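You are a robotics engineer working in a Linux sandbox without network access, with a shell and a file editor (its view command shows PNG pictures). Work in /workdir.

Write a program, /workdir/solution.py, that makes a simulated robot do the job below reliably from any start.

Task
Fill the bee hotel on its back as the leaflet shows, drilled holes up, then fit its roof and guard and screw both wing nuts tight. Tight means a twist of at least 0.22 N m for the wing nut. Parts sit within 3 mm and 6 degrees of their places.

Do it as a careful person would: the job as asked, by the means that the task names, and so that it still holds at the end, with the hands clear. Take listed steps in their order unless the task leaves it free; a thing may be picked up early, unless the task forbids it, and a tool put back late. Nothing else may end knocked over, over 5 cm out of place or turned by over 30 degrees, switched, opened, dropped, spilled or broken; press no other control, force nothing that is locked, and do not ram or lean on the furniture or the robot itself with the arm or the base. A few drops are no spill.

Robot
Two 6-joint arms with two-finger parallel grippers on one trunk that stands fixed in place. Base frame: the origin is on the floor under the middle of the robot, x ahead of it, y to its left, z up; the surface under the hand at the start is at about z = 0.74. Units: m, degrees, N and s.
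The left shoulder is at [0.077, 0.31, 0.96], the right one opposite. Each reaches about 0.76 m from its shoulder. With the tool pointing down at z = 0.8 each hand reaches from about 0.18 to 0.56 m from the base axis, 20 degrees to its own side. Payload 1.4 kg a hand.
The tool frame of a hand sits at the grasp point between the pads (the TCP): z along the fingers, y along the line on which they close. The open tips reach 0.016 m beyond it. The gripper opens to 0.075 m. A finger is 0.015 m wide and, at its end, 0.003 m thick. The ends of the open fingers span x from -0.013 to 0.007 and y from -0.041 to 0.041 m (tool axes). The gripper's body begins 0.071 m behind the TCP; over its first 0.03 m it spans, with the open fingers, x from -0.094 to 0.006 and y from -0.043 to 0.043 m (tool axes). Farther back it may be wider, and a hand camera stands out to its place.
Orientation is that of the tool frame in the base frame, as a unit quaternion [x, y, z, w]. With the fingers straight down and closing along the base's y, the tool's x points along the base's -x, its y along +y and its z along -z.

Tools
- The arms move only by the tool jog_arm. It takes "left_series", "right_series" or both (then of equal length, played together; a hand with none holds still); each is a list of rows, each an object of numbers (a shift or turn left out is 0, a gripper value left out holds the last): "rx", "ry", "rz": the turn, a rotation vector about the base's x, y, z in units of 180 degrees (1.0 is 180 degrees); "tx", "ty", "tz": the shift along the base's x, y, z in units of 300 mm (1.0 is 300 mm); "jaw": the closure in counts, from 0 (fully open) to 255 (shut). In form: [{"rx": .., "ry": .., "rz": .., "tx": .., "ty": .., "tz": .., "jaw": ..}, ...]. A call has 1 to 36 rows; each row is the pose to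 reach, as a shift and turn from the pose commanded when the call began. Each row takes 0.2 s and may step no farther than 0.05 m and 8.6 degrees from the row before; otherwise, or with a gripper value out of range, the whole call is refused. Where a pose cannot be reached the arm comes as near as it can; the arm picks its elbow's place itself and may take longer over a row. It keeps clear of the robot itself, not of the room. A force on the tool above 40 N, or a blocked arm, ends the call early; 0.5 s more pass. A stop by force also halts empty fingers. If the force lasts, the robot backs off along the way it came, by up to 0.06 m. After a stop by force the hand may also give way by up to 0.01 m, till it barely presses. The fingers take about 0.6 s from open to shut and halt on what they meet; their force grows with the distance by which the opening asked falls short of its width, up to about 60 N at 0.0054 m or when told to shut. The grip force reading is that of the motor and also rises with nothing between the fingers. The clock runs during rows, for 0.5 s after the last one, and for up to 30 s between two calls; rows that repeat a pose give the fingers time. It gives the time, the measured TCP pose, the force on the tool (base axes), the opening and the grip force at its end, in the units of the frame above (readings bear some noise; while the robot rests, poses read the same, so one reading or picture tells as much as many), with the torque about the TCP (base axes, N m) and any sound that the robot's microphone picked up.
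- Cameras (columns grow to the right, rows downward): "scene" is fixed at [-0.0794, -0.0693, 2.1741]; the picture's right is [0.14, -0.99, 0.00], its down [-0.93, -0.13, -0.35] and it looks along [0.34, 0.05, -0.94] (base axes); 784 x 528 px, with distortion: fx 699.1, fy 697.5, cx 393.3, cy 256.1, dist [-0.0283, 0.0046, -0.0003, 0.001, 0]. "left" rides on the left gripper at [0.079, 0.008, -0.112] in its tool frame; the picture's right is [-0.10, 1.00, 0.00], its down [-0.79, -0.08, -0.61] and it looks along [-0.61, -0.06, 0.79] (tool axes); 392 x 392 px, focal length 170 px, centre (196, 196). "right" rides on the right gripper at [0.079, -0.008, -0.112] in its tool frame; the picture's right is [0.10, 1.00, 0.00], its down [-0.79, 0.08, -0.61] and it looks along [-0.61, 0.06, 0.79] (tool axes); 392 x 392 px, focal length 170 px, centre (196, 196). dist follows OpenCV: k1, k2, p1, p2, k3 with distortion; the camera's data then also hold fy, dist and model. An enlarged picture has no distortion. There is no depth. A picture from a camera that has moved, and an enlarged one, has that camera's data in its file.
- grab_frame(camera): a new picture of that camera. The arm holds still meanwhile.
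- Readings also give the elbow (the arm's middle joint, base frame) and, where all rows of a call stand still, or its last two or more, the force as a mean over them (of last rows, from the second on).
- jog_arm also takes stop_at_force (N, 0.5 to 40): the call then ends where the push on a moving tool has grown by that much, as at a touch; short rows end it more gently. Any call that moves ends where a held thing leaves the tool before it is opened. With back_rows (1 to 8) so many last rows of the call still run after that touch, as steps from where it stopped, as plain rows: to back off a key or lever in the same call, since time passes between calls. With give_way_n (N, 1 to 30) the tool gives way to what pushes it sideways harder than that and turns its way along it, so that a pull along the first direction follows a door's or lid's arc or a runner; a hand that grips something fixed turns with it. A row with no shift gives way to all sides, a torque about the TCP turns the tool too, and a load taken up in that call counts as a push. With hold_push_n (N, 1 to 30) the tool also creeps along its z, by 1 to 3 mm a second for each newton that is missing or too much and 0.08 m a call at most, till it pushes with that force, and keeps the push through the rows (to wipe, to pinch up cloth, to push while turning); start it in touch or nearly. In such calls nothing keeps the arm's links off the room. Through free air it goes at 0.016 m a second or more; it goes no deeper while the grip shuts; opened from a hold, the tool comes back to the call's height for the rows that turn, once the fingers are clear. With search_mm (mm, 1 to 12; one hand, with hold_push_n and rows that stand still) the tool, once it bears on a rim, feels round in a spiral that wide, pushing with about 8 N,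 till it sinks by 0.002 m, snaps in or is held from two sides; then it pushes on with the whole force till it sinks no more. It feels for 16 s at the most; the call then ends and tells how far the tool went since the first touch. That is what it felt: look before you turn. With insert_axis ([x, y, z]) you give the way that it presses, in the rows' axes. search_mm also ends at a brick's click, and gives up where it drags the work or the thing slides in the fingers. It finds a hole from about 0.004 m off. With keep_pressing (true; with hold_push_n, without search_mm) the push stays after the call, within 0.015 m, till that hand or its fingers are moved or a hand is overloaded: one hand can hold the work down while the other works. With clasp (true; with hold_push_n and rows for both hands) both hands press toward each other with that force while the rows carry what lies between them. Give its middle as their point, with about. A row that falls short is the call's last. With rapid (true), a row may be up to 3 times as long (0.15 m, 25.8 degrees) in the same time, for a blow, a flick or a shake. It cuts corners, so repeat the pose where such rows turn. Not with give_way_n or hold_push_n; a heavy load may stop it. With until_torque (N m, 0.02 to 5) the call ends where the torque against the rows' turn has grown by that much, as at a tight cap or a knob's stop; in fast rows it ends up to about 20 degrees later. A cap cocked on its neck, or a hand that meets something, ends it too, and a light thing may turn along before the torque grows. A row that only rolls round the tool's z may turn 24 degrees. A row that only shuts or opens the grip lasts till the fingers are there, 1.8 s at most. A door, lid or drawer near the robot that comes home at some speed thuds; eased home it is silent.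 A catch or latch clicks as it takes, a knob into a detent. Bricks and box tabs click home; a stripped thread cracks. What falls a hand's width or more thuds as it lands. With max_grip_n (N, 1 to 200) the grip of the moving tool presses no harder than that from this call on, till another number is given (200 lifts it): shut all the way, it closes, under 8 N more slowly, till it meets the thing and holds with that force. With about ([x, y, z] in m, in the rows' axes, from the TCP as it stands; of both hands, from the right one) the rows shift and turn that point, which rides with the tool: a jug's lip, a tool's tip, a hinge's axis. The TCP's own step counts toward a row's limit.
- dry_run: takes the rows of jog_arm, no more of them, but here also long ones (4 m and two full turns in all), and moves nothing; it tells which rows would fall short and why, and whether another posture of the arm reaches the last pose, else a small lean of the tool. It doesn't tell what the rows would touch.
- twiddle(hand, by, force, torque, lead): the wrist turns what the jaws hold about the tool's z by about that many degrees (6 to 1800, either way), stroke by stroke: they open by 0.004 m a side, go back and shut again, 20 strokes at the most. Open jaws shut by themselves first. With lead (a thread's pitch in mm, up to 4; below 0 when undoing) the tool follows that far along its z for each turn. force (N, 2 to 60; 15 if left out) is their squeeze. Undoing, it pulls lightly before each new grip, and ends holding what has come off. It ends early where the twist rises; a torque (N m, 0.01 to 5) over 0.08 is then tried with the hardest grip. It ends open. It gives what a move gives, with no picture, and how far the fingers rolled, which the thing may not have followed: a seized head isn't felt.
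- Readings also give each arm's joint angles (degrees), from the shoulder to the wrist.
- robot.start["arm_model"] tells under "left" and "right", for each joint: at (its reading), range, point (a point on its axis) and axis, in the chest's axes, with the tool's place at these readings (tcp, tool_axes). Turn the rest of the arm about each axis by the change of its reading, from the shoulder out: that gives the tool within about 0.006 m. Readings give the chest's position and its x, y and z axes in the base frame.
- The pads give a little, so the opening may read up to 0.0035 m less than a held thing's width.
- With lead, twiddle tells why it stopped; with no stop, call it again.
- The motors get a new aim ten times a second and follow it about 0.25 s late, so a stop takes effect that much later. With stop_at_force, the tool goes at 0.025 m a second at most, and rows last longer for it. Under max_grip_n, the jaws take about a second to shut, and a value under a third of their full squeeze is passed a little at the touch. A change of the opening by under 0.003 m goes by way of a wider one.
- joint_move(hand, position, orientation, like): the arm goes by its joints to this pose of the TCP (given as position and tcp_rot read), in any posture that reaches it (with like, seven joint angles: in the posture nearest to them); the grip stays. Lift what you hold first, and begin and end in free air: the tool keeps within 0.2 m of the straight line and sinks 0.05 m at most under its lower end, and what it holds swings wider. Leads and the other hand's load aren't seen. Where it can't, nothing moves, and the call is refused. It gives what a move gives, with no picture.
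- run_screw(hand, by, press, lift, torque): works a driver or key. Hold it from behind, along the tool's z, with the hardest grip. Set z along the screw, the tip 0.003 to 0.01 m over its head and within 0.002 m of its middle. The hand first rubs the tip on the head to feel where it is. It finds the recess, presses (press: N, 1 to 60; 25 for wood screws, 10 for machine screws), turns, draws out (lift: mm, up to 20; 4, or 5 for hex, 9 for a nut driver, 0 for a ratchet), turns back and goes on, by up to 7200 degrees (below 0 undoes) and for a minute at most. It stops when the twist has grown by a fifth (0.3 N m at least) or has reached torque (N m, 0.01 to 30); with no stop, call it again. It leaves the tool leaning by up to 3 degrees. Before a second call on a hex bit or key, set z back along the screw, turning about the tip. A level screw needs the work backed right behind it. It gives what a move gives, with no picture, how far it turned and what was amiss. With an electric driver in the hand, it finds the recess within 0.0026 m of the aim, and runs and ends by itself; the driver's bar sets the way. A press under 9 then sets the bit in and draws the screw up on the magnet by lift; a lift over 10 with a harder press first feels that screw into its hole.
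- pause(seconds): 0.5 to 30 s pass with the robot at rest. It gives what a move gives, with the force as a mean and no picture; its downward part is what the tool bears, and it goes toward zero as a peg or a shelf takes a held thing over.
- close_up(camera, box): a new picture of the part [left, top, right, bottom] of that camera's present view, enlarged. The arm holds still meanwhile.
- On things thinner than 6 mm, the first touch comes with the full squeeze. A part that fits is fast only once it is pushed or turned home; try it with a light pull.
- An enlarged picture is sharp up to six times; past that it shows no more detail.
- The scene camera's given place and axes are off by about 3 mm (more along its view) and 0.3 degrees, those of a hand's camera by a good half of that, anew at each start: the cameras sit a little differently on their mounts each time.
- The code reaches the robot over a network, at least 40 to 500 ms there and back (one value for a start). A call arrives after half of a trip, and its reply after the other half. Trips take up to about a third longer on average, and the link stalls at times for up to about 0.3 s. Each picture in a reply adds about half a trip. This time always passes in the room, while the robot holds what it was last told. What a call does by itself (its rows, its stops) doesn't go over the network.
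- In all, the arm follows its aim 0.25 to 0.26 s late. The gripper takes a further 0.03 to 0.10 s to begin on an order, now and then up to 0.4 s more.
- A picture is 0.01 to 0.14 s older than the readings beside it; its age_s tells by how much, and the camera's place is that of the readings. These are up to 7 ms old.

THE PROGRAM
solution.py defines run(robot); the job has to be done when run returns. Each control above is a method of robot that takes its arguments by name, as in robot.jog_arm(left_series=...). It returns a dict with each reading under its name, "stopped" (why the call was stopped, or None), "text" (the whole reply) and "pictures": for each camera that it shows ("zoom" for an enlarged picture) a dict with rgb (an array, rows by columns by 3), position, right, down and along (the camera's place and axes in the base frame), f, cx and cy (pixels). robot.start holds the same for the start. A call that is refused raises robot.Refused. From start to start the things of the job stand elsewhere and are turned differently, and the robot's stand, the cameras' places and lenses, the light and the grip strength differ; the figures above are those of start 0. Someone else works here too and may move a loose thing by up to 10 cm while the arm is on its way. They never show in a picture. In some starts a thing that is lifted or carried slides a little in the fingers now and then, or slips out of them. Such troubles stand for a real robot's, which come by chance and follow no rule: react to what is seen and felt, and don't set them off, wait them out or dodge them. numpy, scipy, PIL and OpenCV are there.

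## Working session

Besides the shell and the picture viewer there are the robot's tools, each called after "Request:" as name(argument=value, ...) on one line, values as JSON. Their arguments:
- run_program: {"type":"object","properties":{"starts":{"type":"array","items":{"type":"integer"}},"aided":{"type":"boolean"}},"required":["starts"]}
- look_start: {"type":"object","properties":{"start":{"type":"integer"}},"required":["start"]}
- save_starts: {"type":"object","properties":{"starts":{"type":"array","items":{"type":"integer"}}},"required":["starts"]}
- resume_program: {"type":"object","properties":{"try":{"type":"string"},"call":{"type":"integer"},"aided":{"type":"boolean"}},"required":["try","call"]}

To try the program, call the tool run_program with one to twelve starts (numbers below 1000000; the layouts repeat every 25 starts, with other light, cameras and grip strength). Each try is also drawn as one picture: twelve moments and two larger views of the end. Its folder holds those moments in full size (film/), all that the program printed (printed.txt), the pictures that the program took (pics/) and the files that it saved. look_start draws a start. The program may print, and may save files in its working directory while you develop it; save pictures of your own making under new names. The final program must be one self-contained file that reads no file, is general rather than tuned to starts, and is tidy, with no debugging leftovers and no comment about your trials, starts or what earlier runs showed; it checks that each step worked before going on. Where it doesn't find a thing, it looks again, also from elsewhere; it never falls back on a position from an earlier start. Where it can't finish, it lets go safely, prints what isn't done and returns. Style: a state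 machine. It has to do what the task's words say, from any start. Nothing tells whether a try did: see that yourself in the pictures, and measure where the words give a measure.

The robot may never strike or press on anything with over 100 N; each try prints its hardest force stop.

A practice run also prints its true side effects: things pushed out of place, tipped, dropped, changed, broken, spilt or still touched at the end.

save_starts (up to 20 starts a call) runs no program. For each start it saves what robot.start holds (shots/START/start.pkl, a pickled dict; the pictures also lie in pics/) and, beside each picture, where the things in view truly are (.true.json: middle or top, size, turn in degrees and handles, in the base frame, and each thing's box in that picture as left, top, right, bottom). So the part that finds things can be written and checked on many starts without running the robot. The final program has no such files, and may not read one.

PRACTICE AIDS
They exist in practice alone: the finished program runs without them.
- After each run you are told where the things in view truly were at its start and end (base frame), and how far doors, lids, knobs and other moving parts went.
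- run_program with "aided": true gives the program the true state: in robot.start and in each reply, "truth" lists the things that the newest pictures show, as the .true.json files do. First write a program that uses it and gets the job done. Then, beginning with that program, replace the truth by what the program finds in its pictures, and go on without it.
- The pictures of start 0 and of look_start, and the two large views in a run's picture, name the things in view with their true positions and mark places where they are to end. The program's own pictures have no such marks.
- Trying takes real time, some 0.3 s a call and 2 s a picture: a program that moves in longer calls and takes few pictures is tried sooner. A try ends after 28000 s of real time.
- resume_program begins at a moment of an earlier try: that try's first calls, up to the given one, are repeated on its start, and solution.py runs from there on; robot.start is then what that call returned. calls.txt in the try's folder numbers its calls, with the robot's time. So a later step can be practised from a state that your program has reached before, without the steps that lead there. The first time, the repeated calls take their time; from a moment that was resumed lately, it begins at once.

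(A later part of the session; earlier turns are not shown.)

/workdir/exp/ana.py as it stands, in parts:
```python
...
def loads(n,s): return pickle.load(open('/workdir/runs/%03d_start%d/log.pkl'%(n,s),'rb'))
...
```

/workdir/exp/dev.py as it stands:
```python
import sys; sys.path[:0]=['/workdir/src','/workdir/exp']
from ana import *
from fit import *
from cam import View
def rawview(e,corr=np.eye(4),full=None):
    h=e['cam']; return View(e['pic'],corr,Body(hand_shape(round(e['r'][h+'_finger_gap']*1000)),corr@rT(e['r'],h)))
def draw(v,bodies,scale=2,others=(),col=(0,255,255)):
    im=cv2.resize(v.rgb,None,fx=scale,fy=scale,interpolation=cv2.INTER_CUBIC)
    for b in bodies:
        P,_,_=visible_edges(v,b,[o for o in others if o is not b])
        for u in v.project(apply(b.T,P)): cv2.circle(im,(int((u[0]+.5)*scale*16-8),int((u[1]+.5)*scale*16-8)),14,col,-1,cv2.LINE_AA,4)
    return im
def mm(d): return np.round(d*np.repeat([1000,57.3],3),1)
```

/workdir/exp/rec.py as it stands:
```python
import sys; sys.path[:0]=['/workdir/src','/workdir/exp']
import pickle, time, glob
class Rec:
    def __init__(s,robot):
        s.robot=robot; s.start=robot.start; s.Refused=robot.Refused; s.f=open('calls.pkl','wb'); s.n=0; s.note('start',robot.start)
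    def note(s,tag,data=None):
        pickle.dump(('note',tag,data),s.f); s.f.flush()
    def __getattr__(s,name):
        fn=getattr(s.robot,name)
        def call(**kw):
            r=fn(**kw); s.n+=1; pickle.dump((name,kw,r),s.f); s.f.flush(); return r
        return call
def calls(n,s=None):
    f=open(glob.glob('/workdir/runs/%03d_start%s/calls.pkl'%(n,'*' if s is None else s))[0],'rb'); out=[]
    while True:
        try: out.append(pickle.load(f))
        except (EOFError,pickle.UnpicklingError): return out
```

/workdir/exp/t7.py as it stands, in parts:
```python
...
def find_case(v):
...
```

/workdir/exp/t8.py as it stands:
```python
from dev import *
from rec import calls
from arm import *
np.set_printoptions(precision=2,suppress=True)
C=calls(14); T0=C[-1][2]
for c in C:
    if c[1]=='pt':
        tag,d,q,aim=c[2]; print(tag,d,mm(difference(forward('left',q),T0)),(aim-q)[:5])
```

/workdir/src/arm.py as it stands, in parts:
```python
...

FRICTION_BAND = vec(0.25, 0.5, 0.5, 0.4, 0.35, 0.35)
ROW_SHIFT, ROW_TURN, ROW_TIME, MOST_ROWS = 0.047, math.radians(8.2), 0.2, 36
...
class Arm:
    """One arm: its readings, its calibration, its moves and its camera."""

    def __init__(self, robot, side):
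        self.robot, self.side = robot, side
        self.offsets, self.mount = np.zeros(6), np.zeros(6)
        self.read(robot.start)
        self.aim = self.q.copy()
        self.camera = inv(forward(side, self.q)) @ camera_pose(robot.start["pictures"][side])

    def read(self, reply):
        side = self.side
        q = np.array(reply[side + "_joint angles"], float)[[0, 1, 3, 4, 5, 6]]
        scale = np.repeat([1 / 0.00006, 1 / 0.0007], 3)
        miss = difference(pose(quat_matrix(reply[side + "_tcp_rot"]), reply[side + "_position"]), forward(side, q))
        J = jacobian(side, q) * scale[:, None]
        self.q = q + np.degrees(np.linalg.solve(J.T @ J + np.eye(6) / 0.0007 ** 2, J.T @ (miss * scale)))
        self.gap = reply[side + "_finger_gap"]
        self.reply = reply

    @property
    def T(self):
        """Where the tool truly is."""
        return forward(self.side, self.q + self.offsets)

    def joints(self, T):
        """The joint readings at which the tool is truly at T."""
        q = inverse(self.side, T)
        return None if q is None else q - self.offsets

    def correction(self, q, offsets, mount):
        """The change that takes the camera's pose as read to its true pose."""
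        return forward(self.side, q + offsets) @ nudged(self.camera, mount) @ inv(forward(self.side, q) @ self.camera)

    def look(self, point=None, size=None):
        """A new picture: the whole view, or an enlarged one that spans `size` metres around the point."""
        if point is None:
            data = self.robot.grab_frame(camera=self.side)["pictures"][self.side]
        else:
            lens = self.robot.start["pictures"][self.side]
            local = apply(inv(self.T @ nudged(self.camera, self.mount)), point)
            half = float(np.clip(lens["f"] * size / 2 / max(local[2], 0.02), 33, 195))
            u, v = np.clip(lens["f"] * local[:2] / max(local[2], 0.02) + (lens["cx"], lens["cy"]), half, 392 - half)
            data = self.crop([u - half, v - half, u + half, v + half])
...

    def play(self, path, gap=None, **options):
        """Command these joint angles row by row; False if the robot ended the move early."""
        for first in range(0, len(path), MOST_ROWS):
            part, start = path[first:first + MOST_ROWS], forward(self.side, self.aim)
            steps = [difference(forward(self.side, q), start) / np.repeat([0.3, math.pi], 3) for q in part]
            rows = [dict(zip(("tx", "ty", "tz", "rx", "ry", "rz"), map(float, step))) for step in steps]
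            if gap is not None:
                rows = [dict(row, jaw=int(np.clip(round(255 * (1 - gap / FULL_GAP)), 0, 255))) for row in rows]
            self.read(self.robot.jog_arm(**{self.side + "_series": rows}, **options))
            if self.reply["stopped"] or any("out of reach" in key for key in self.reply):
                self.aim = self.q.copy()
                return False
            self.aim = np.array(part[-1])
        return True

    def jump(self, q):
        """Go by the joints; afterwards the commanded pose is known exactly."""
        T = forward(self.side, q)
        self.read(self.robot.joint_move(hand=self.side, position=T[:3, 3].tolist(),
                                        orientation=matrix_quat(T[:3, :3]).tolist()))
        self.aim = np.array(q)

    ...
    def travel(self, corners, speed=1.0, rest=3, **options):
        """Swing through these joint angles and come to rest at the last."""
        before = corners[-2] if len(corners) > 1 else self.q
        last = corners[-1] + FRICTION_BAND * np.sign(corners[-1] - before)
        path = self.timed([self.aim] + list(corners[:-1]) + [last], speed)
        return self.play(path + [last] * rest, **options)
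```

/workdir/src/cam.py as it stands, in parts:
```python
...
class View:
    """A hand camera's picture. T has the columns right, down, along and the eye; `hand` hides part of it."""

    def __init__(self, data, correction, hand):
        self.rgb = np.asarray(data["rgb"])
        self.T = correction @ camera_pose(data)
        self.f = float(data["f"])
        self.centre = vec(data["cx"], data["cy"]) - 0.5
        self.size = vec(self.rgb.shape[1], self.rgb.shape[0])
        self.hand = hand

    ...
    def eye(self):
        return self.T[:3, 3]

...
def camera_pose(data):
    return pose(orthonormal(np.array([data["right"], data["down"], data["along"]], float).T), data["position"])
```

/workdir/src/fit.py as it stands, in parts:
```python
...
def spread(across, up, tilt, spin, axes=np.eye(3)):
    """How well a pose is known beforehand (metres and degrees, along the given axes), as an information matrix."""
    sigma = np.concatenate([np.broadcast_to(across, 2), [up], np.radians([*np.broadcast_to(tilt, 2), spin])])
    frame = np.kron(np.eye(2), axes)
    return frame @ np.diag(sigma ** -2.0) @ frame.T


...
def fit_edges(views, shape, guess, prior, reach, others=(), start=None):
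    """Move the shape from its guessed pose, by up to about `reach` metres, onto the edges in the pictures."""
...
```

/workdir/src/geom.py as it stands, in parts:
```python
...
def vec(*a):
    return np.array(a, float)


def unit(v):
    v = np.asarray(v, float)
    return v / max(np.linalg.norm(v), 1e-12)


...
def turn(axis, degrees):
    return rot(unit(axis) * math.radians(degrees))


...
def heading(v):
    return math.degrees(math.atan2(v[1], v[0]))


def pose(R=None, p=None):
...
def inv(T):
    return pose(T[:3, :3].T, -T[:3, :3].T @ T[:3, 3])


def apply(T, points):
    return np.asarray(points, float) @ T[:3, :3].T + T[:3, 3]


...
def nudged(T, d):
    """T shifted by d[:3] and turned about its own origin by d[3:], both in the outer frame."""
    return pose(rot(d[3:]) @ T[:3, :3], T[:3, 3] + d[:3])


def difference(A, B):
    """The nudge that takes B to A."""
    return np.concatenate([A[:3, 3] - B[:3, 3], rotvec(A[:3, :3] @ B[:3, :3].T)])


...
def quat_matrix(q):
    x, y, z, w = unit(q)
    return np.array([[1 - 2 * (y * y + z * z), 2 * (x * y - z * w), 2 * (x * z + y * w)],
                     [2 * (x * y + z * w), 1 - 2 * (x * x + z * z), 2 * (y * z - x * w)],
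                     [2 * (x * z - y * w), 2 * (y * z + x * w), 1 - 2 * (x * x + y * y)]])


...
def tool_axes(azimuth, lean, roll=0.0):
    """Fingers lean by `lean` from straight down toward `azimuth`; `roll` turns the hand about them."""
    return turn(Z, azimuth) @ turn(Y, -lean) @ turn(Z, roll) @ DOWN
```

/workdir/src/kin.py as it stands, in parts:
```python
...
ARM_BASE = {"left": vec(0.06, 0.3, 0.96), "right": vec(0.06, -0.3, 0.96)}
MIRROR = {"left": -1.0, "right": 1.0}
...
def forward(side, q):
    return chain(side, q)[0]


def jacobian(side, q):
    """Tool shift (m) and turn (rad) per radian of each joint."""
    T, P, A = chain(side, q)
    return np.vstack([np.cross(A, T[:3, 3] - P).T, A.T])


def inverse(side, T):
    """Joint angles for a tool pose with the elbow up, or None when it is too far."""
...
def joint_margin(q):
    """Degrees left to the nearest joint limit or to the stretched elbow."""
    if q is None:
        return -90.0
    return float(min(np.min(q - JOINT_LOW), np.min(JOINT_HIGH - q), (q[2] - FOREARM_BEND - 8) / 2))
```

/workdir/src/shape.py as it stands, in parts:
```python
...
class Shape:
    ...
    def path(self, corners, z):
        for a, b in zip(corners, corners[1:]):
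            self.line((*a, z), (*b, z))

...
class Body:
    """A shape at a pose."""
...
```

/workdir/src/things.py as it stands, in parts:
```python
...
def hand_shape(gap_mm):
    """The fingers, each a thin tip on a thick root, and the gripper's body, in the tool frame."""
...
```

```bash
cd /workdir/exp && OMP_NUM_THREADS=1 python3 t8.py | tr -s ' '
```

```text
rep [6 0 0] [ 6.8 0.1 1.8 -0.3 -0.5 0.3] [ 0.14 0.49 -0.4 0.44 0.32]
rep [0 0 0] [-2. -0.4 -4.8 -0.3 0.8 0.2] [ 0.08 -0.5 -0.37 0.06 0.28]
rep [6 0 0] [ 6.7 0.7 3.3 -0.3 -0.8 0.3] [ 0.21 0.9 -0.74 0.66 0.29]
rep [0 0 0] [-2.1 -0.4 -4.5 -0.3 0.8 0.2] [ 0.08 -0.47 -0.37 0.03 0.28]
rep [6 0 0] [ 6.9 -0. 1.4 -0.2 -0.6 0.2] [ 0.1 0.46 -0.43 0.51 0.26]
rep [0 0 0] [-0.6 -0.3 -4.3 -0.3 0.8 0.3] [ 0.09 -0.85 0.36 -0.3 0.29]
rep [6 0 0] [ 7.7 -0. 3. -0.3 -0.8 0.2] [ 0.12 0.53 -0.17 0.4 0.3 ]
rep [0 0 0] [-1.7 -0.3 -4.1 -0.3 0.9 0.2] [ 0.07 -0.66 0.06 -0.3 0.24]
slow [6 0 0] [ 5.7 -0.2 0.7 -0.3 -0.4 0.2] [ 0.1 0.64 -0.93 0.69 0.29]
slow [0 0 0] [-0.3 -0.1 -3.1 -0.3 0.5 0.2] [ 0.09 -0.59 0.22 -0.15 0.25]
slow [6 0 0] [ 6.2 -0.1 0.3 -0.3 -0.3 0.2] [ 0.1 0.38 -0.56 0.52 0.27]
slow [0 0 0] [-1.4 -0.6 -2.7 -0.2 0.6 0.2] [ 0.01 -0.38 -0.06 -0.16 0.17]
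slow [6 0 0] [ 6.2 -0.4 2. -0.2 -0.4 0.2] [ 0.04 0.53 -0.44 0.33 0.22]
slow [0 0 0] [-1.1 -0.5 -2.6 -0.2 0.6 0.2] [ 0.02 -0.43 0.06 -0.21 0.17]
stair [0.5 0. 0. ] [-1.2 -0.4 -2.6 -0.3 0.6 0.2] [ 0.06 -0.3 -0.2 -0.13 0.22]
stair [1. 0. 0.] [-1.1 -0.4 -2.5 -0.2 0.6 0.2] [ 0.04 -0.13 -0.44 -0. 0.16]
stair [1.5 0. 0. ] [-1.1 -0.4 -2.5 -0.2 0.6 0.2] [ 0.04 0.01 -0.7 0.1 0.16]
stair [2. 0. 0.] [ 2. -0.2 0.2 -0.2 -0.1 0.2] [ 0.07 0.13 -0.18 0.14 0.2 ]
stair [2.5 0. 0. ] [ 2.3 0.1 0.3 -0.2 -0.2 0.2] [ 0.1 0.31 -0.46 0.32 0.18]
stair [3. 0. 0.] [ 2.3 0.1 0.3 -0.2 -0.2 0.2] [ 0.1 0.46 -0.72 0.43 0.18]
stair [3.5 0. 0. ] [ 3.4 0.1 0.4 -0.2 -0.3 0.2] [ 0.09 0.38 -0.55 0.43 0.18]
stair [4. 0. 0.] [ 3.4 0.2 0.5 -0.2 -0.3 0.2] [ 0.11 0.54 -0.81 0.54 0.18]
stair [4.5 0. 0. ] [ 5.1 -0.2 1.1 -0.2 -0.5 0.2] [ 0.06 0.43 -0.45 0.48 0.22]
stair [5. 0. 0.] [ 5.6 -0.5 1.4 -0.2 -0.4 0.1] [ 0.01 0.32 -0.22 0.25 0.18]
stair [5.5 0. 0. ] [ 6.4 -0.8 0.8 -0.2 -0.4 0.1] [-0.02 0.3 -0.3 0.43 0.22]
stair [6. 0. 0.] [ 6.5 -0.3 1.2 -0.2 -0.4 0.1] [ 0.05 0.42 -0.41 0.42 0.22]
stair [6.5 0. 0. ] [ 6.6 -0.3 1.2 -0.2 -0.5 0.1] [ 0.05 0.56 -0.66 0.54 0.22]
stair [7. 0. 0.] [ 7.3 -0.7 1.7 -0.2 -0.4 0.1] [-0. 0.48 -0.41 0.35 0.22]
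stair [6.5 0. 0. ] [ 7.4 -0.7 1.8 -0.2 -0.5 0.1] [-0. 0.33 -0.13 0.24 0.22]
stair [6. 0. 0.] [ 7.8 -0.5 1.9 -0.2 -0.6 0.1] [0.01 0.21 0.14 0.21 0.21]
stair [5.5 0. 0. ] [ 4.5 -1.2 -0.7 -0.2 0.2 0.1] [-0.05 0.01 -0.23 -0.03 0.23]
stair [5. 0. 0.] [ 5. -0.8 -0.5 -0.2 0. 0.1] [-0.03 -0.06 -0.02 0.03 0.16]
stair [4.5 0. 0. ] [ 4.9 -0.4 -0.6 -0.2 0.1 0.1] [ 0.02 -0.26 0.29 -0.15 0.17]
stair [4. 0. 0.] [ 3. -0.6 -3. -0.2 0.4 0.1] [ 0.01 -0.31 -0.22 0.07 0.19]
stair [3.5 0. 0. ] [ 3. -0.6 -3. -0.2 0.4 0.1] [ 0.01 -0.46 0.04 -0.04 0.19]
stair [3. 0. 0.] [ 3. -0.6 -3. -0.2 0.4 0.1] [ 0.01 -0.61 0.3 -0.15 0.19]
stair [2.5 0. 0. ] [ 1.5 -0.2 -3.1 -0.2 0.5 0.2] [ 0.07 -0.39 -0.12 -0.01 0.21]
stair [2. 0. 0.] [ 1.4 -0.3 -3.1 -0.2 0.5 0.2] [ 0.06 -0.55 0.16 -0.16 0.21]
stair [1.5 0. 0. ] [ 0.5 0.6 -2.6 -0.2 0.4 0.2] [ 0.17 -0.29 -0.18 0.02 0.2 ]
stair [1. 0. 0.] [ 0.2 -0. -2.6 -0.2 0.5 0.2] [ 0.07 -0.41 0.04 -0.12 0.14]
stair [0.5 0. 0. ] [-1.2 -0. -3.4 -0.2 0.5 0.2] [ 0.1 -0.23 -0.48 0.16 0.2 ]
stair [0. 0. 0.] [-1.3 -0.2 -3.4 -0.2 0.6 0.2] [ 0.07 -0.39 -0.21 0.01 0.21]
stairz [ 0. 0. -0.7] [-1.3 -0.3 -3.3 -0.2 0.6 0.2] [ 0.06 -0.34 -0.09 -0.13 0.21]
stairz [ 0. 0. -1.4] [-1.4 -0.5 -3.9 -0.2 0.6 0.2] [ 0.04 -0.33 -0.11 -0.13 0.21]
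stairz [ 0. 0. -2.1] [-1.5 -0.5 -3.9 -0.2 0.6 0.2] [ 0.04 -0.28 -0.03 -0.26 0.21]
stairz [ 0. 0. -2.8] [-1.4 -0.5 -4.5 -0.2 0.5 0.2] [ 0.04 -0.27 -0.02 -0.25 0.21]
stairz [ 0. 0. -3.5] [-1.4 -0.3 -4.6 -0.2 0.5 0.2] [ 0.06 -0.27 0.11 -0.39 0.21]
stairz [ 0. 0. -4.2] [-1. -0.6 -4.7 -0.2 0.4 0.1] [-0.01 -0.25 0.24 -0.44 0.14]
stairz [ 0. 0. -4.9] [-0.2 -0.4 -4.8 -0.2 0.3 0.2] [ 0.04 -0.24 0.38 -0.41 0.19]
stairz [ 0. 0. -5.6] [-0.3 -0.4 -4.8 -0.2 0.3 0.2] [ 0.04 -0.22 0.5 -0.56 0.19]
stairz [ 0. 0. -6.3] [-0.4 -0.4 -6.4 -0.2 0.2 0.2] [ 0.03 -0.14 0.18 -0.26 0.18]
stairz [ 0. 0. -7.] [-0.3 -0.4 -7.2 -0.2 0.2 0.2] [ 0.03 -0.2 0.26 -0.3 0.18]
stairz [ 0. 0. -7.7] [-0.7 0.7 -9.3 -0.2 0.3 0.3] [ 0.18 -0.21 -0.06 -0.05 0.19]
stairz [ 0. 0. -8.4] [-0.9 -0.6 -9.1 -0.2 0.3 0.1] [ 0.01 -0.14 0.02 -0.21 0.2 ]
stairy [ 0. 0.5 -8.4] [-0.9 -0.6 -9.1 -0.2 0.3 0.1] [-0.05 -0.14 0.01 -0.2 0.2 ]
stairy [ 0. 1. -8.4] [-0.8 0.3 -9.9 -0.2 0.3 0.2] [ 0. -0.2 -0.07 -0.07 0.19]
stairy [ 0. 1.5 -8.4] [-1. 0.6 -9.8 -0.2 0.3 0.2] [-0.03 -0.15 -0.12 -0.07 0.18]
stairy [ 0. 2. -8.4] [-0.9 0.5 -9.8 -0.2 0.3 0.2] [-0.1 -0.15 -0.13 -0.06 0.19]
stairy [ 0. 2.5 -8.4] [-0.9 0.7 -9.7 -0.2 0.3 0.2] [-0.14 -0.13 -0.13 -0.06 0.18]
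stairy [ 0. 3. -8.4] [-0.9 1.7 -9.8 -0.2 0.3 0.2] [-0.07 -0.09 -0.22 0.03 0.2 ]
stairy [ 0. 3.5 -8.4] [-1. 1.6 -9.9 -0.2 0.3 0.1] [-0.15 -0.13 -0.17 -0.04 0.19]
stairy [ 0. 4. -8.4] [-1. 1.7 -9.9 -0.2 0.3 0.2] [-0.2 -0.1 -0.23 0. 0.18]
stairy [ 0. 4.5 -8.4] [ -1.4 2.1 -10.1 -0.2 0.5 0.1] [-0.22 -0.17 -0.17 -0.13 0.15]
stairy [ 0. 5. -8.4] [-1. 3.4 -9.6 -0.2 0.3 0.1] [-0.11 -0.04 -0.27 0.04 0.2 ]
pause [0. 0. 0.] [-1.2 3.3 -9.7 -0.2 0.3 0.1] [-0.12 -0.06 -0.27 -0.01 0.2 ]
pause [0. 0. 0.] [-1.2 3.4 -9.7 -0.2 0.3 0.1] [-0.11 -0.06 -0.27 -0.01 0.19]
pause [0. 0. 0.] [-1.2 3.5 -9.7 -0.2 0.3 0.2] [-0.1 -0.06 -0.27 -0.01 0.19]
```

```bash
cd /workdir
python3 - <<'E'
p='/workdir/src/cam.py'
s=open(p).read()
s=s.replace('''    def __init__(self, data, correction, hand):
        self.rgb = np.asarray(data["rgb"])
        self.T = correction @ camera_pose(data)
''','''    def __init__(self, data, T, hand):
        self.rgb = np.asarray(data["rgb"])
        self.T = T
''')
open(p,'w').write(s)
p='/workdir/exp/dev.py'
s=open(p).read()
s=s.replace("View(e['pic'],corr,","View(e['pic'],corr@camera_pose(e['pic']),")
open(p,'w').write(s)
p='/workdir/src/arm.py'
s=open(p).read()
a=s.index('    def __init__(self, robot, side):'); b=s.index('    def play(self')
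s=s[:a]+'''    def __init__(self, robot, side):
        self.robot, self.side = robot, side
        self.offsets, self.mount = np.zeros(6), np.zeros(6)
        self.q = None
        self.read(robot.start)
        self.aim = self.q.copy()
        self.lens = robot.start["pictures"][side]
        self.camera = inv(forward(side, self.q)) @ camera_pose(self.lens)

    def follow(self, motors):
        """Take over new motor angles; the first link trails its motor by the backlash."""
        first = motors[0] if self.q is None else np.clip(self.q[0], motors[0] - BACKLASH, motors[0] + BACKLASH)
        self.q = vec(first, *motors[1:])

    def read(self, reply):
        side = self.side
        q = np.array(reply[side + "_joint angles"], float)[[0, 1, 3, 4, 5, 6]]
        scale = np.repeat([1 / 0.0002, 1 / 0.001], 3)
        miss = difference(pose(quat_matrix(reply[side + "_tcp_rot"]), reply[side + "_position"]), forward(side, q))
        J = jacobian(side, q) * scale[:, None]
        self.follow(q + np.degrees(np.linalg.solve(J.T @ J + np.eye(6) / 0.0007 ** 2, J.T @ (miss * scale))))
        self.gap = reply[side + "_finger_gap"]
        self.reply = reply

    @property
    def T(self):
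        """Where the tool truly is."""
        return forward(self.side, self.q + self.offsets)

    def joints(self, T):
        """The joint readings at which the tool is truly at T."""
        q = inverse(self.side, T)
        return None if q is None else q - self.offsets

    def look(self, point=None, size=None):
        """A new picture: the whole view, or an enlarged one that spans `size` metres around the point."""
        if point is None:
            return self.view(self.robot.grab_frame(camera=self.side)["pictures"][self.side])
        local = apply(inv(self.T @ nudged(self.camera, self.mount)), point)
        scale, width = self.lens["f"] / max(local[2], 0.02), len(self.lens["rgb"])
        half = np.clip(scale * size / 2, width / 12, width / 2)
        u, v = np.clip(scale * local[:2] + (self.lens["cx"], self.lens["cy"]), half, width - half)
        return self.crop([u - half, v - half, u + half, v + half])

    def crop(self, box):
        return self.view(self.robot.close_up(camera=self.side, box=[float(b) for b in box])["pictures"]["zoom"])

    def view(self, data):
        motors = inverse(self.side, camera_pose(data) @ inv(self.camera))
        if motors is not None:
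            self.follow(motors)
        return View(data, self.T @ nudged(self.camera, self.mount), Body(hand_shape(round(self.gap * 1000)), self.T))

'''+s[b:]
s=s.replace("FRICTION_BAND = vec(0.25, 0.5, 0.5, 0.4, 0.35, 0.35)","FRICTION_BAND, BACKLASH = vec(0.27, 0.4, 0.3, 0.3, 0.25, 0.22), 0.12")
open(p,'w').write(s)
E
cat > src/calib.py <<'E'
from arm import *

OFFSET_SPREAD = vec(1.5, 1.0, 1.0, 2.0, 1.5, 2.0)
MOUNT_SPREAD = np.repeat([0.0012, math.radians(0.15)], 3)
POSE_NOISE = np.repeat([0.0005, math.radians(0.08)], 3)


class Sighting:
    """The case as one picture showed it, kept in the camera's own frame."""

    def __init__(self, arm, view, fit):
        self.arm, self.q, self.seen = arm, arm.q.copy(), inv(view.T) @ fit.T
        covariance = 6 * np.linalg.inv(fit.information + np.eye(6)) + np.diag(POSE_NOISE ** 2)
        self.weight = np.linalg.cholesky(np.linalg.inv(covariance)).T

    def case(self, offsets, mount):
        return forward(self.arm.side, self.q + offsets) @ nudged(self.arm.camera, mount) @ self.seen


def calibrate(arms, sightings):
    """Set the arms' joint offsets and camera mounts so that all sightings agree on one level case; returns its pose."""
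    first = sightings[0].case(sightings[0].arm.offsets, sightings[0].arm.mount)
    unit_size = np.concatenate([OFFSET_SPREAD, MOUNT_SPREAD] * len(arms) + [vec(0.05, 0.05, 0.0015, 10)])

    def unpack(x):
        x = x * unit_size
        own = {arm: (x[12 * i:12 * i + 6], x[12 * i + 6:12 * i + 12]) for i, arm in enumerate(arms)}
        return own, pose(turn(Z, heading(first[:, 0]) + x[-1]), vec(*first[:2, 3], TABLE) + x[-4:-1])

    def misses(x):
        own, case = unpack(x)
        return np.array([s.weight @ difference(s.case(*own[s.arm]), case) for s in sightings])

    x = np.zeros(len(unit_size))
    for step in range(6):
        r = misses(x)
        trust = np.repeat(1 / (1 + (r * r).mean(1) / (4 if step > 1 else 1e4)), 6)
        J = np.stack([(misses(x + 1e-4 * e) - r).ravel() / 1e-4 for e in np.eye(len(x))], 1)
        x -= np.linalg.solve(J.T @ (J * trust[:, None]) + np.eye(len(x)), J.T @ (trust * r.ravel()) + x)
    own, case = unpack(x)
    for arm in arms:
        arm.offsets, arm.mount = own[arm]
    return case, np.sqrt((misses(x) ** 2).mean(1))


def viewpoint(arm, point, distance, lean, side=0.0, roll=0.0):
    """Joint angles from which the camera has the point well in view, leaning further out where reach asks for it."""
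    azimuth = heading(point - ARM_BASE[arm.side])
    for more in range(0, 50, 5):
        R = turn(turn(Z, azimuth) @ X, side) @ tool_axes(azimuth, lean + more, roll)
        q = arm.joints(pose(R, point - R @ (arm.camera[:3, 3] + distance * unit([-0.17, 0, 1]))))
        if joint_margin(q) > 4:
            return q
    return None
E
cat > solution.py <<'E'
import sys; sys.path[:0]=['/workdir/src','/workdir/exp']
from rec import *
from calib import *
from t7 import find_case,S
def cam_at(h,r,az,lean,z,roll=0):
    R=tool_axes(az*-MIRROR[h],lean,roll); a=math.radians(az*-MIRROR[h]); c=ARM_BASE[h]+r*vec(math.cos(a),math.sin(a),0); c[2]=z
    return pose(R,c-R@vec(.079,0,-.113))
VIEWS=[(15,-25,-60,.27),(35,-20,45,.3),(10,0,0,.26),(40,0,0,.32),(35,20,-45,.3),(15,25,60,.27)]
SURVEY=[(.27,-55,-5,1.09),(.32,-35,5,1.08),(.36,-40,25,1.06),(.36,-12,25,1.06),(.36,15,25,1.06),(.32,15,5,1.08),(.26,35,-5,1.09),(.24,-5,-5,1.09)]
def run(robot):
    robot=Rec(robot); A={h:Arm(robot,h) for h in ARM_BASE}; sight=[]; case=None
    park={h:a.joints(cam_at(h,.22,60,0,1.12)) for h,a in A.items()}
    for h,a in A.items(): a.jump(park[h])
    for h,a in A.items():
        a.travel([a.joints(cam_at(h,.32,-35,5,1.08))],rest=5)
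        v=a.look(); f=find_case(v)[0][0]; G=f.T
        for k,(lean,side,roll,d) in enumerate(VIEWS):
            q=viewpoint(a,G[:3,3]+.05*Z,d,lean,side,roll)
            if q is None: continue
            ok=a.travel([q],rest=6); v=a.look(G[:3,3]+.05*Z,.3)
            f=find_case(v)[0][0]; f=fit_edges([v],S,f.T,spread(.02,.02,5,5),.002)
            robot.note('calib',(h,a.q.copy(),a.camera,v.T,f.T,f.quality,f.seen,f.information,ok))
            if f.quality>.6: sight.append(Sighting(a,v,f))
        a.travel([park[h]],rest=0)
    case,res=calibrate(list(A.values()),sight); robot.note('result',(case,res,{h:(a.offsets,a.mount) for h,a in A.items()}))
    for h,a in A.items():
        for s in SURVEY:
            a.travel([a.joints(cam_at(h,*s))],rest=5)
            for box in (None,[0,0,196,196],[98,0,294,196],[196,0,392,196]):
                v=a.look() if box is None else a.crop(box); robot.note('survey',(h,box,v.T,a.T))
        a.travel([park[h]],rest=0)
E
```

```text
(no output)
```

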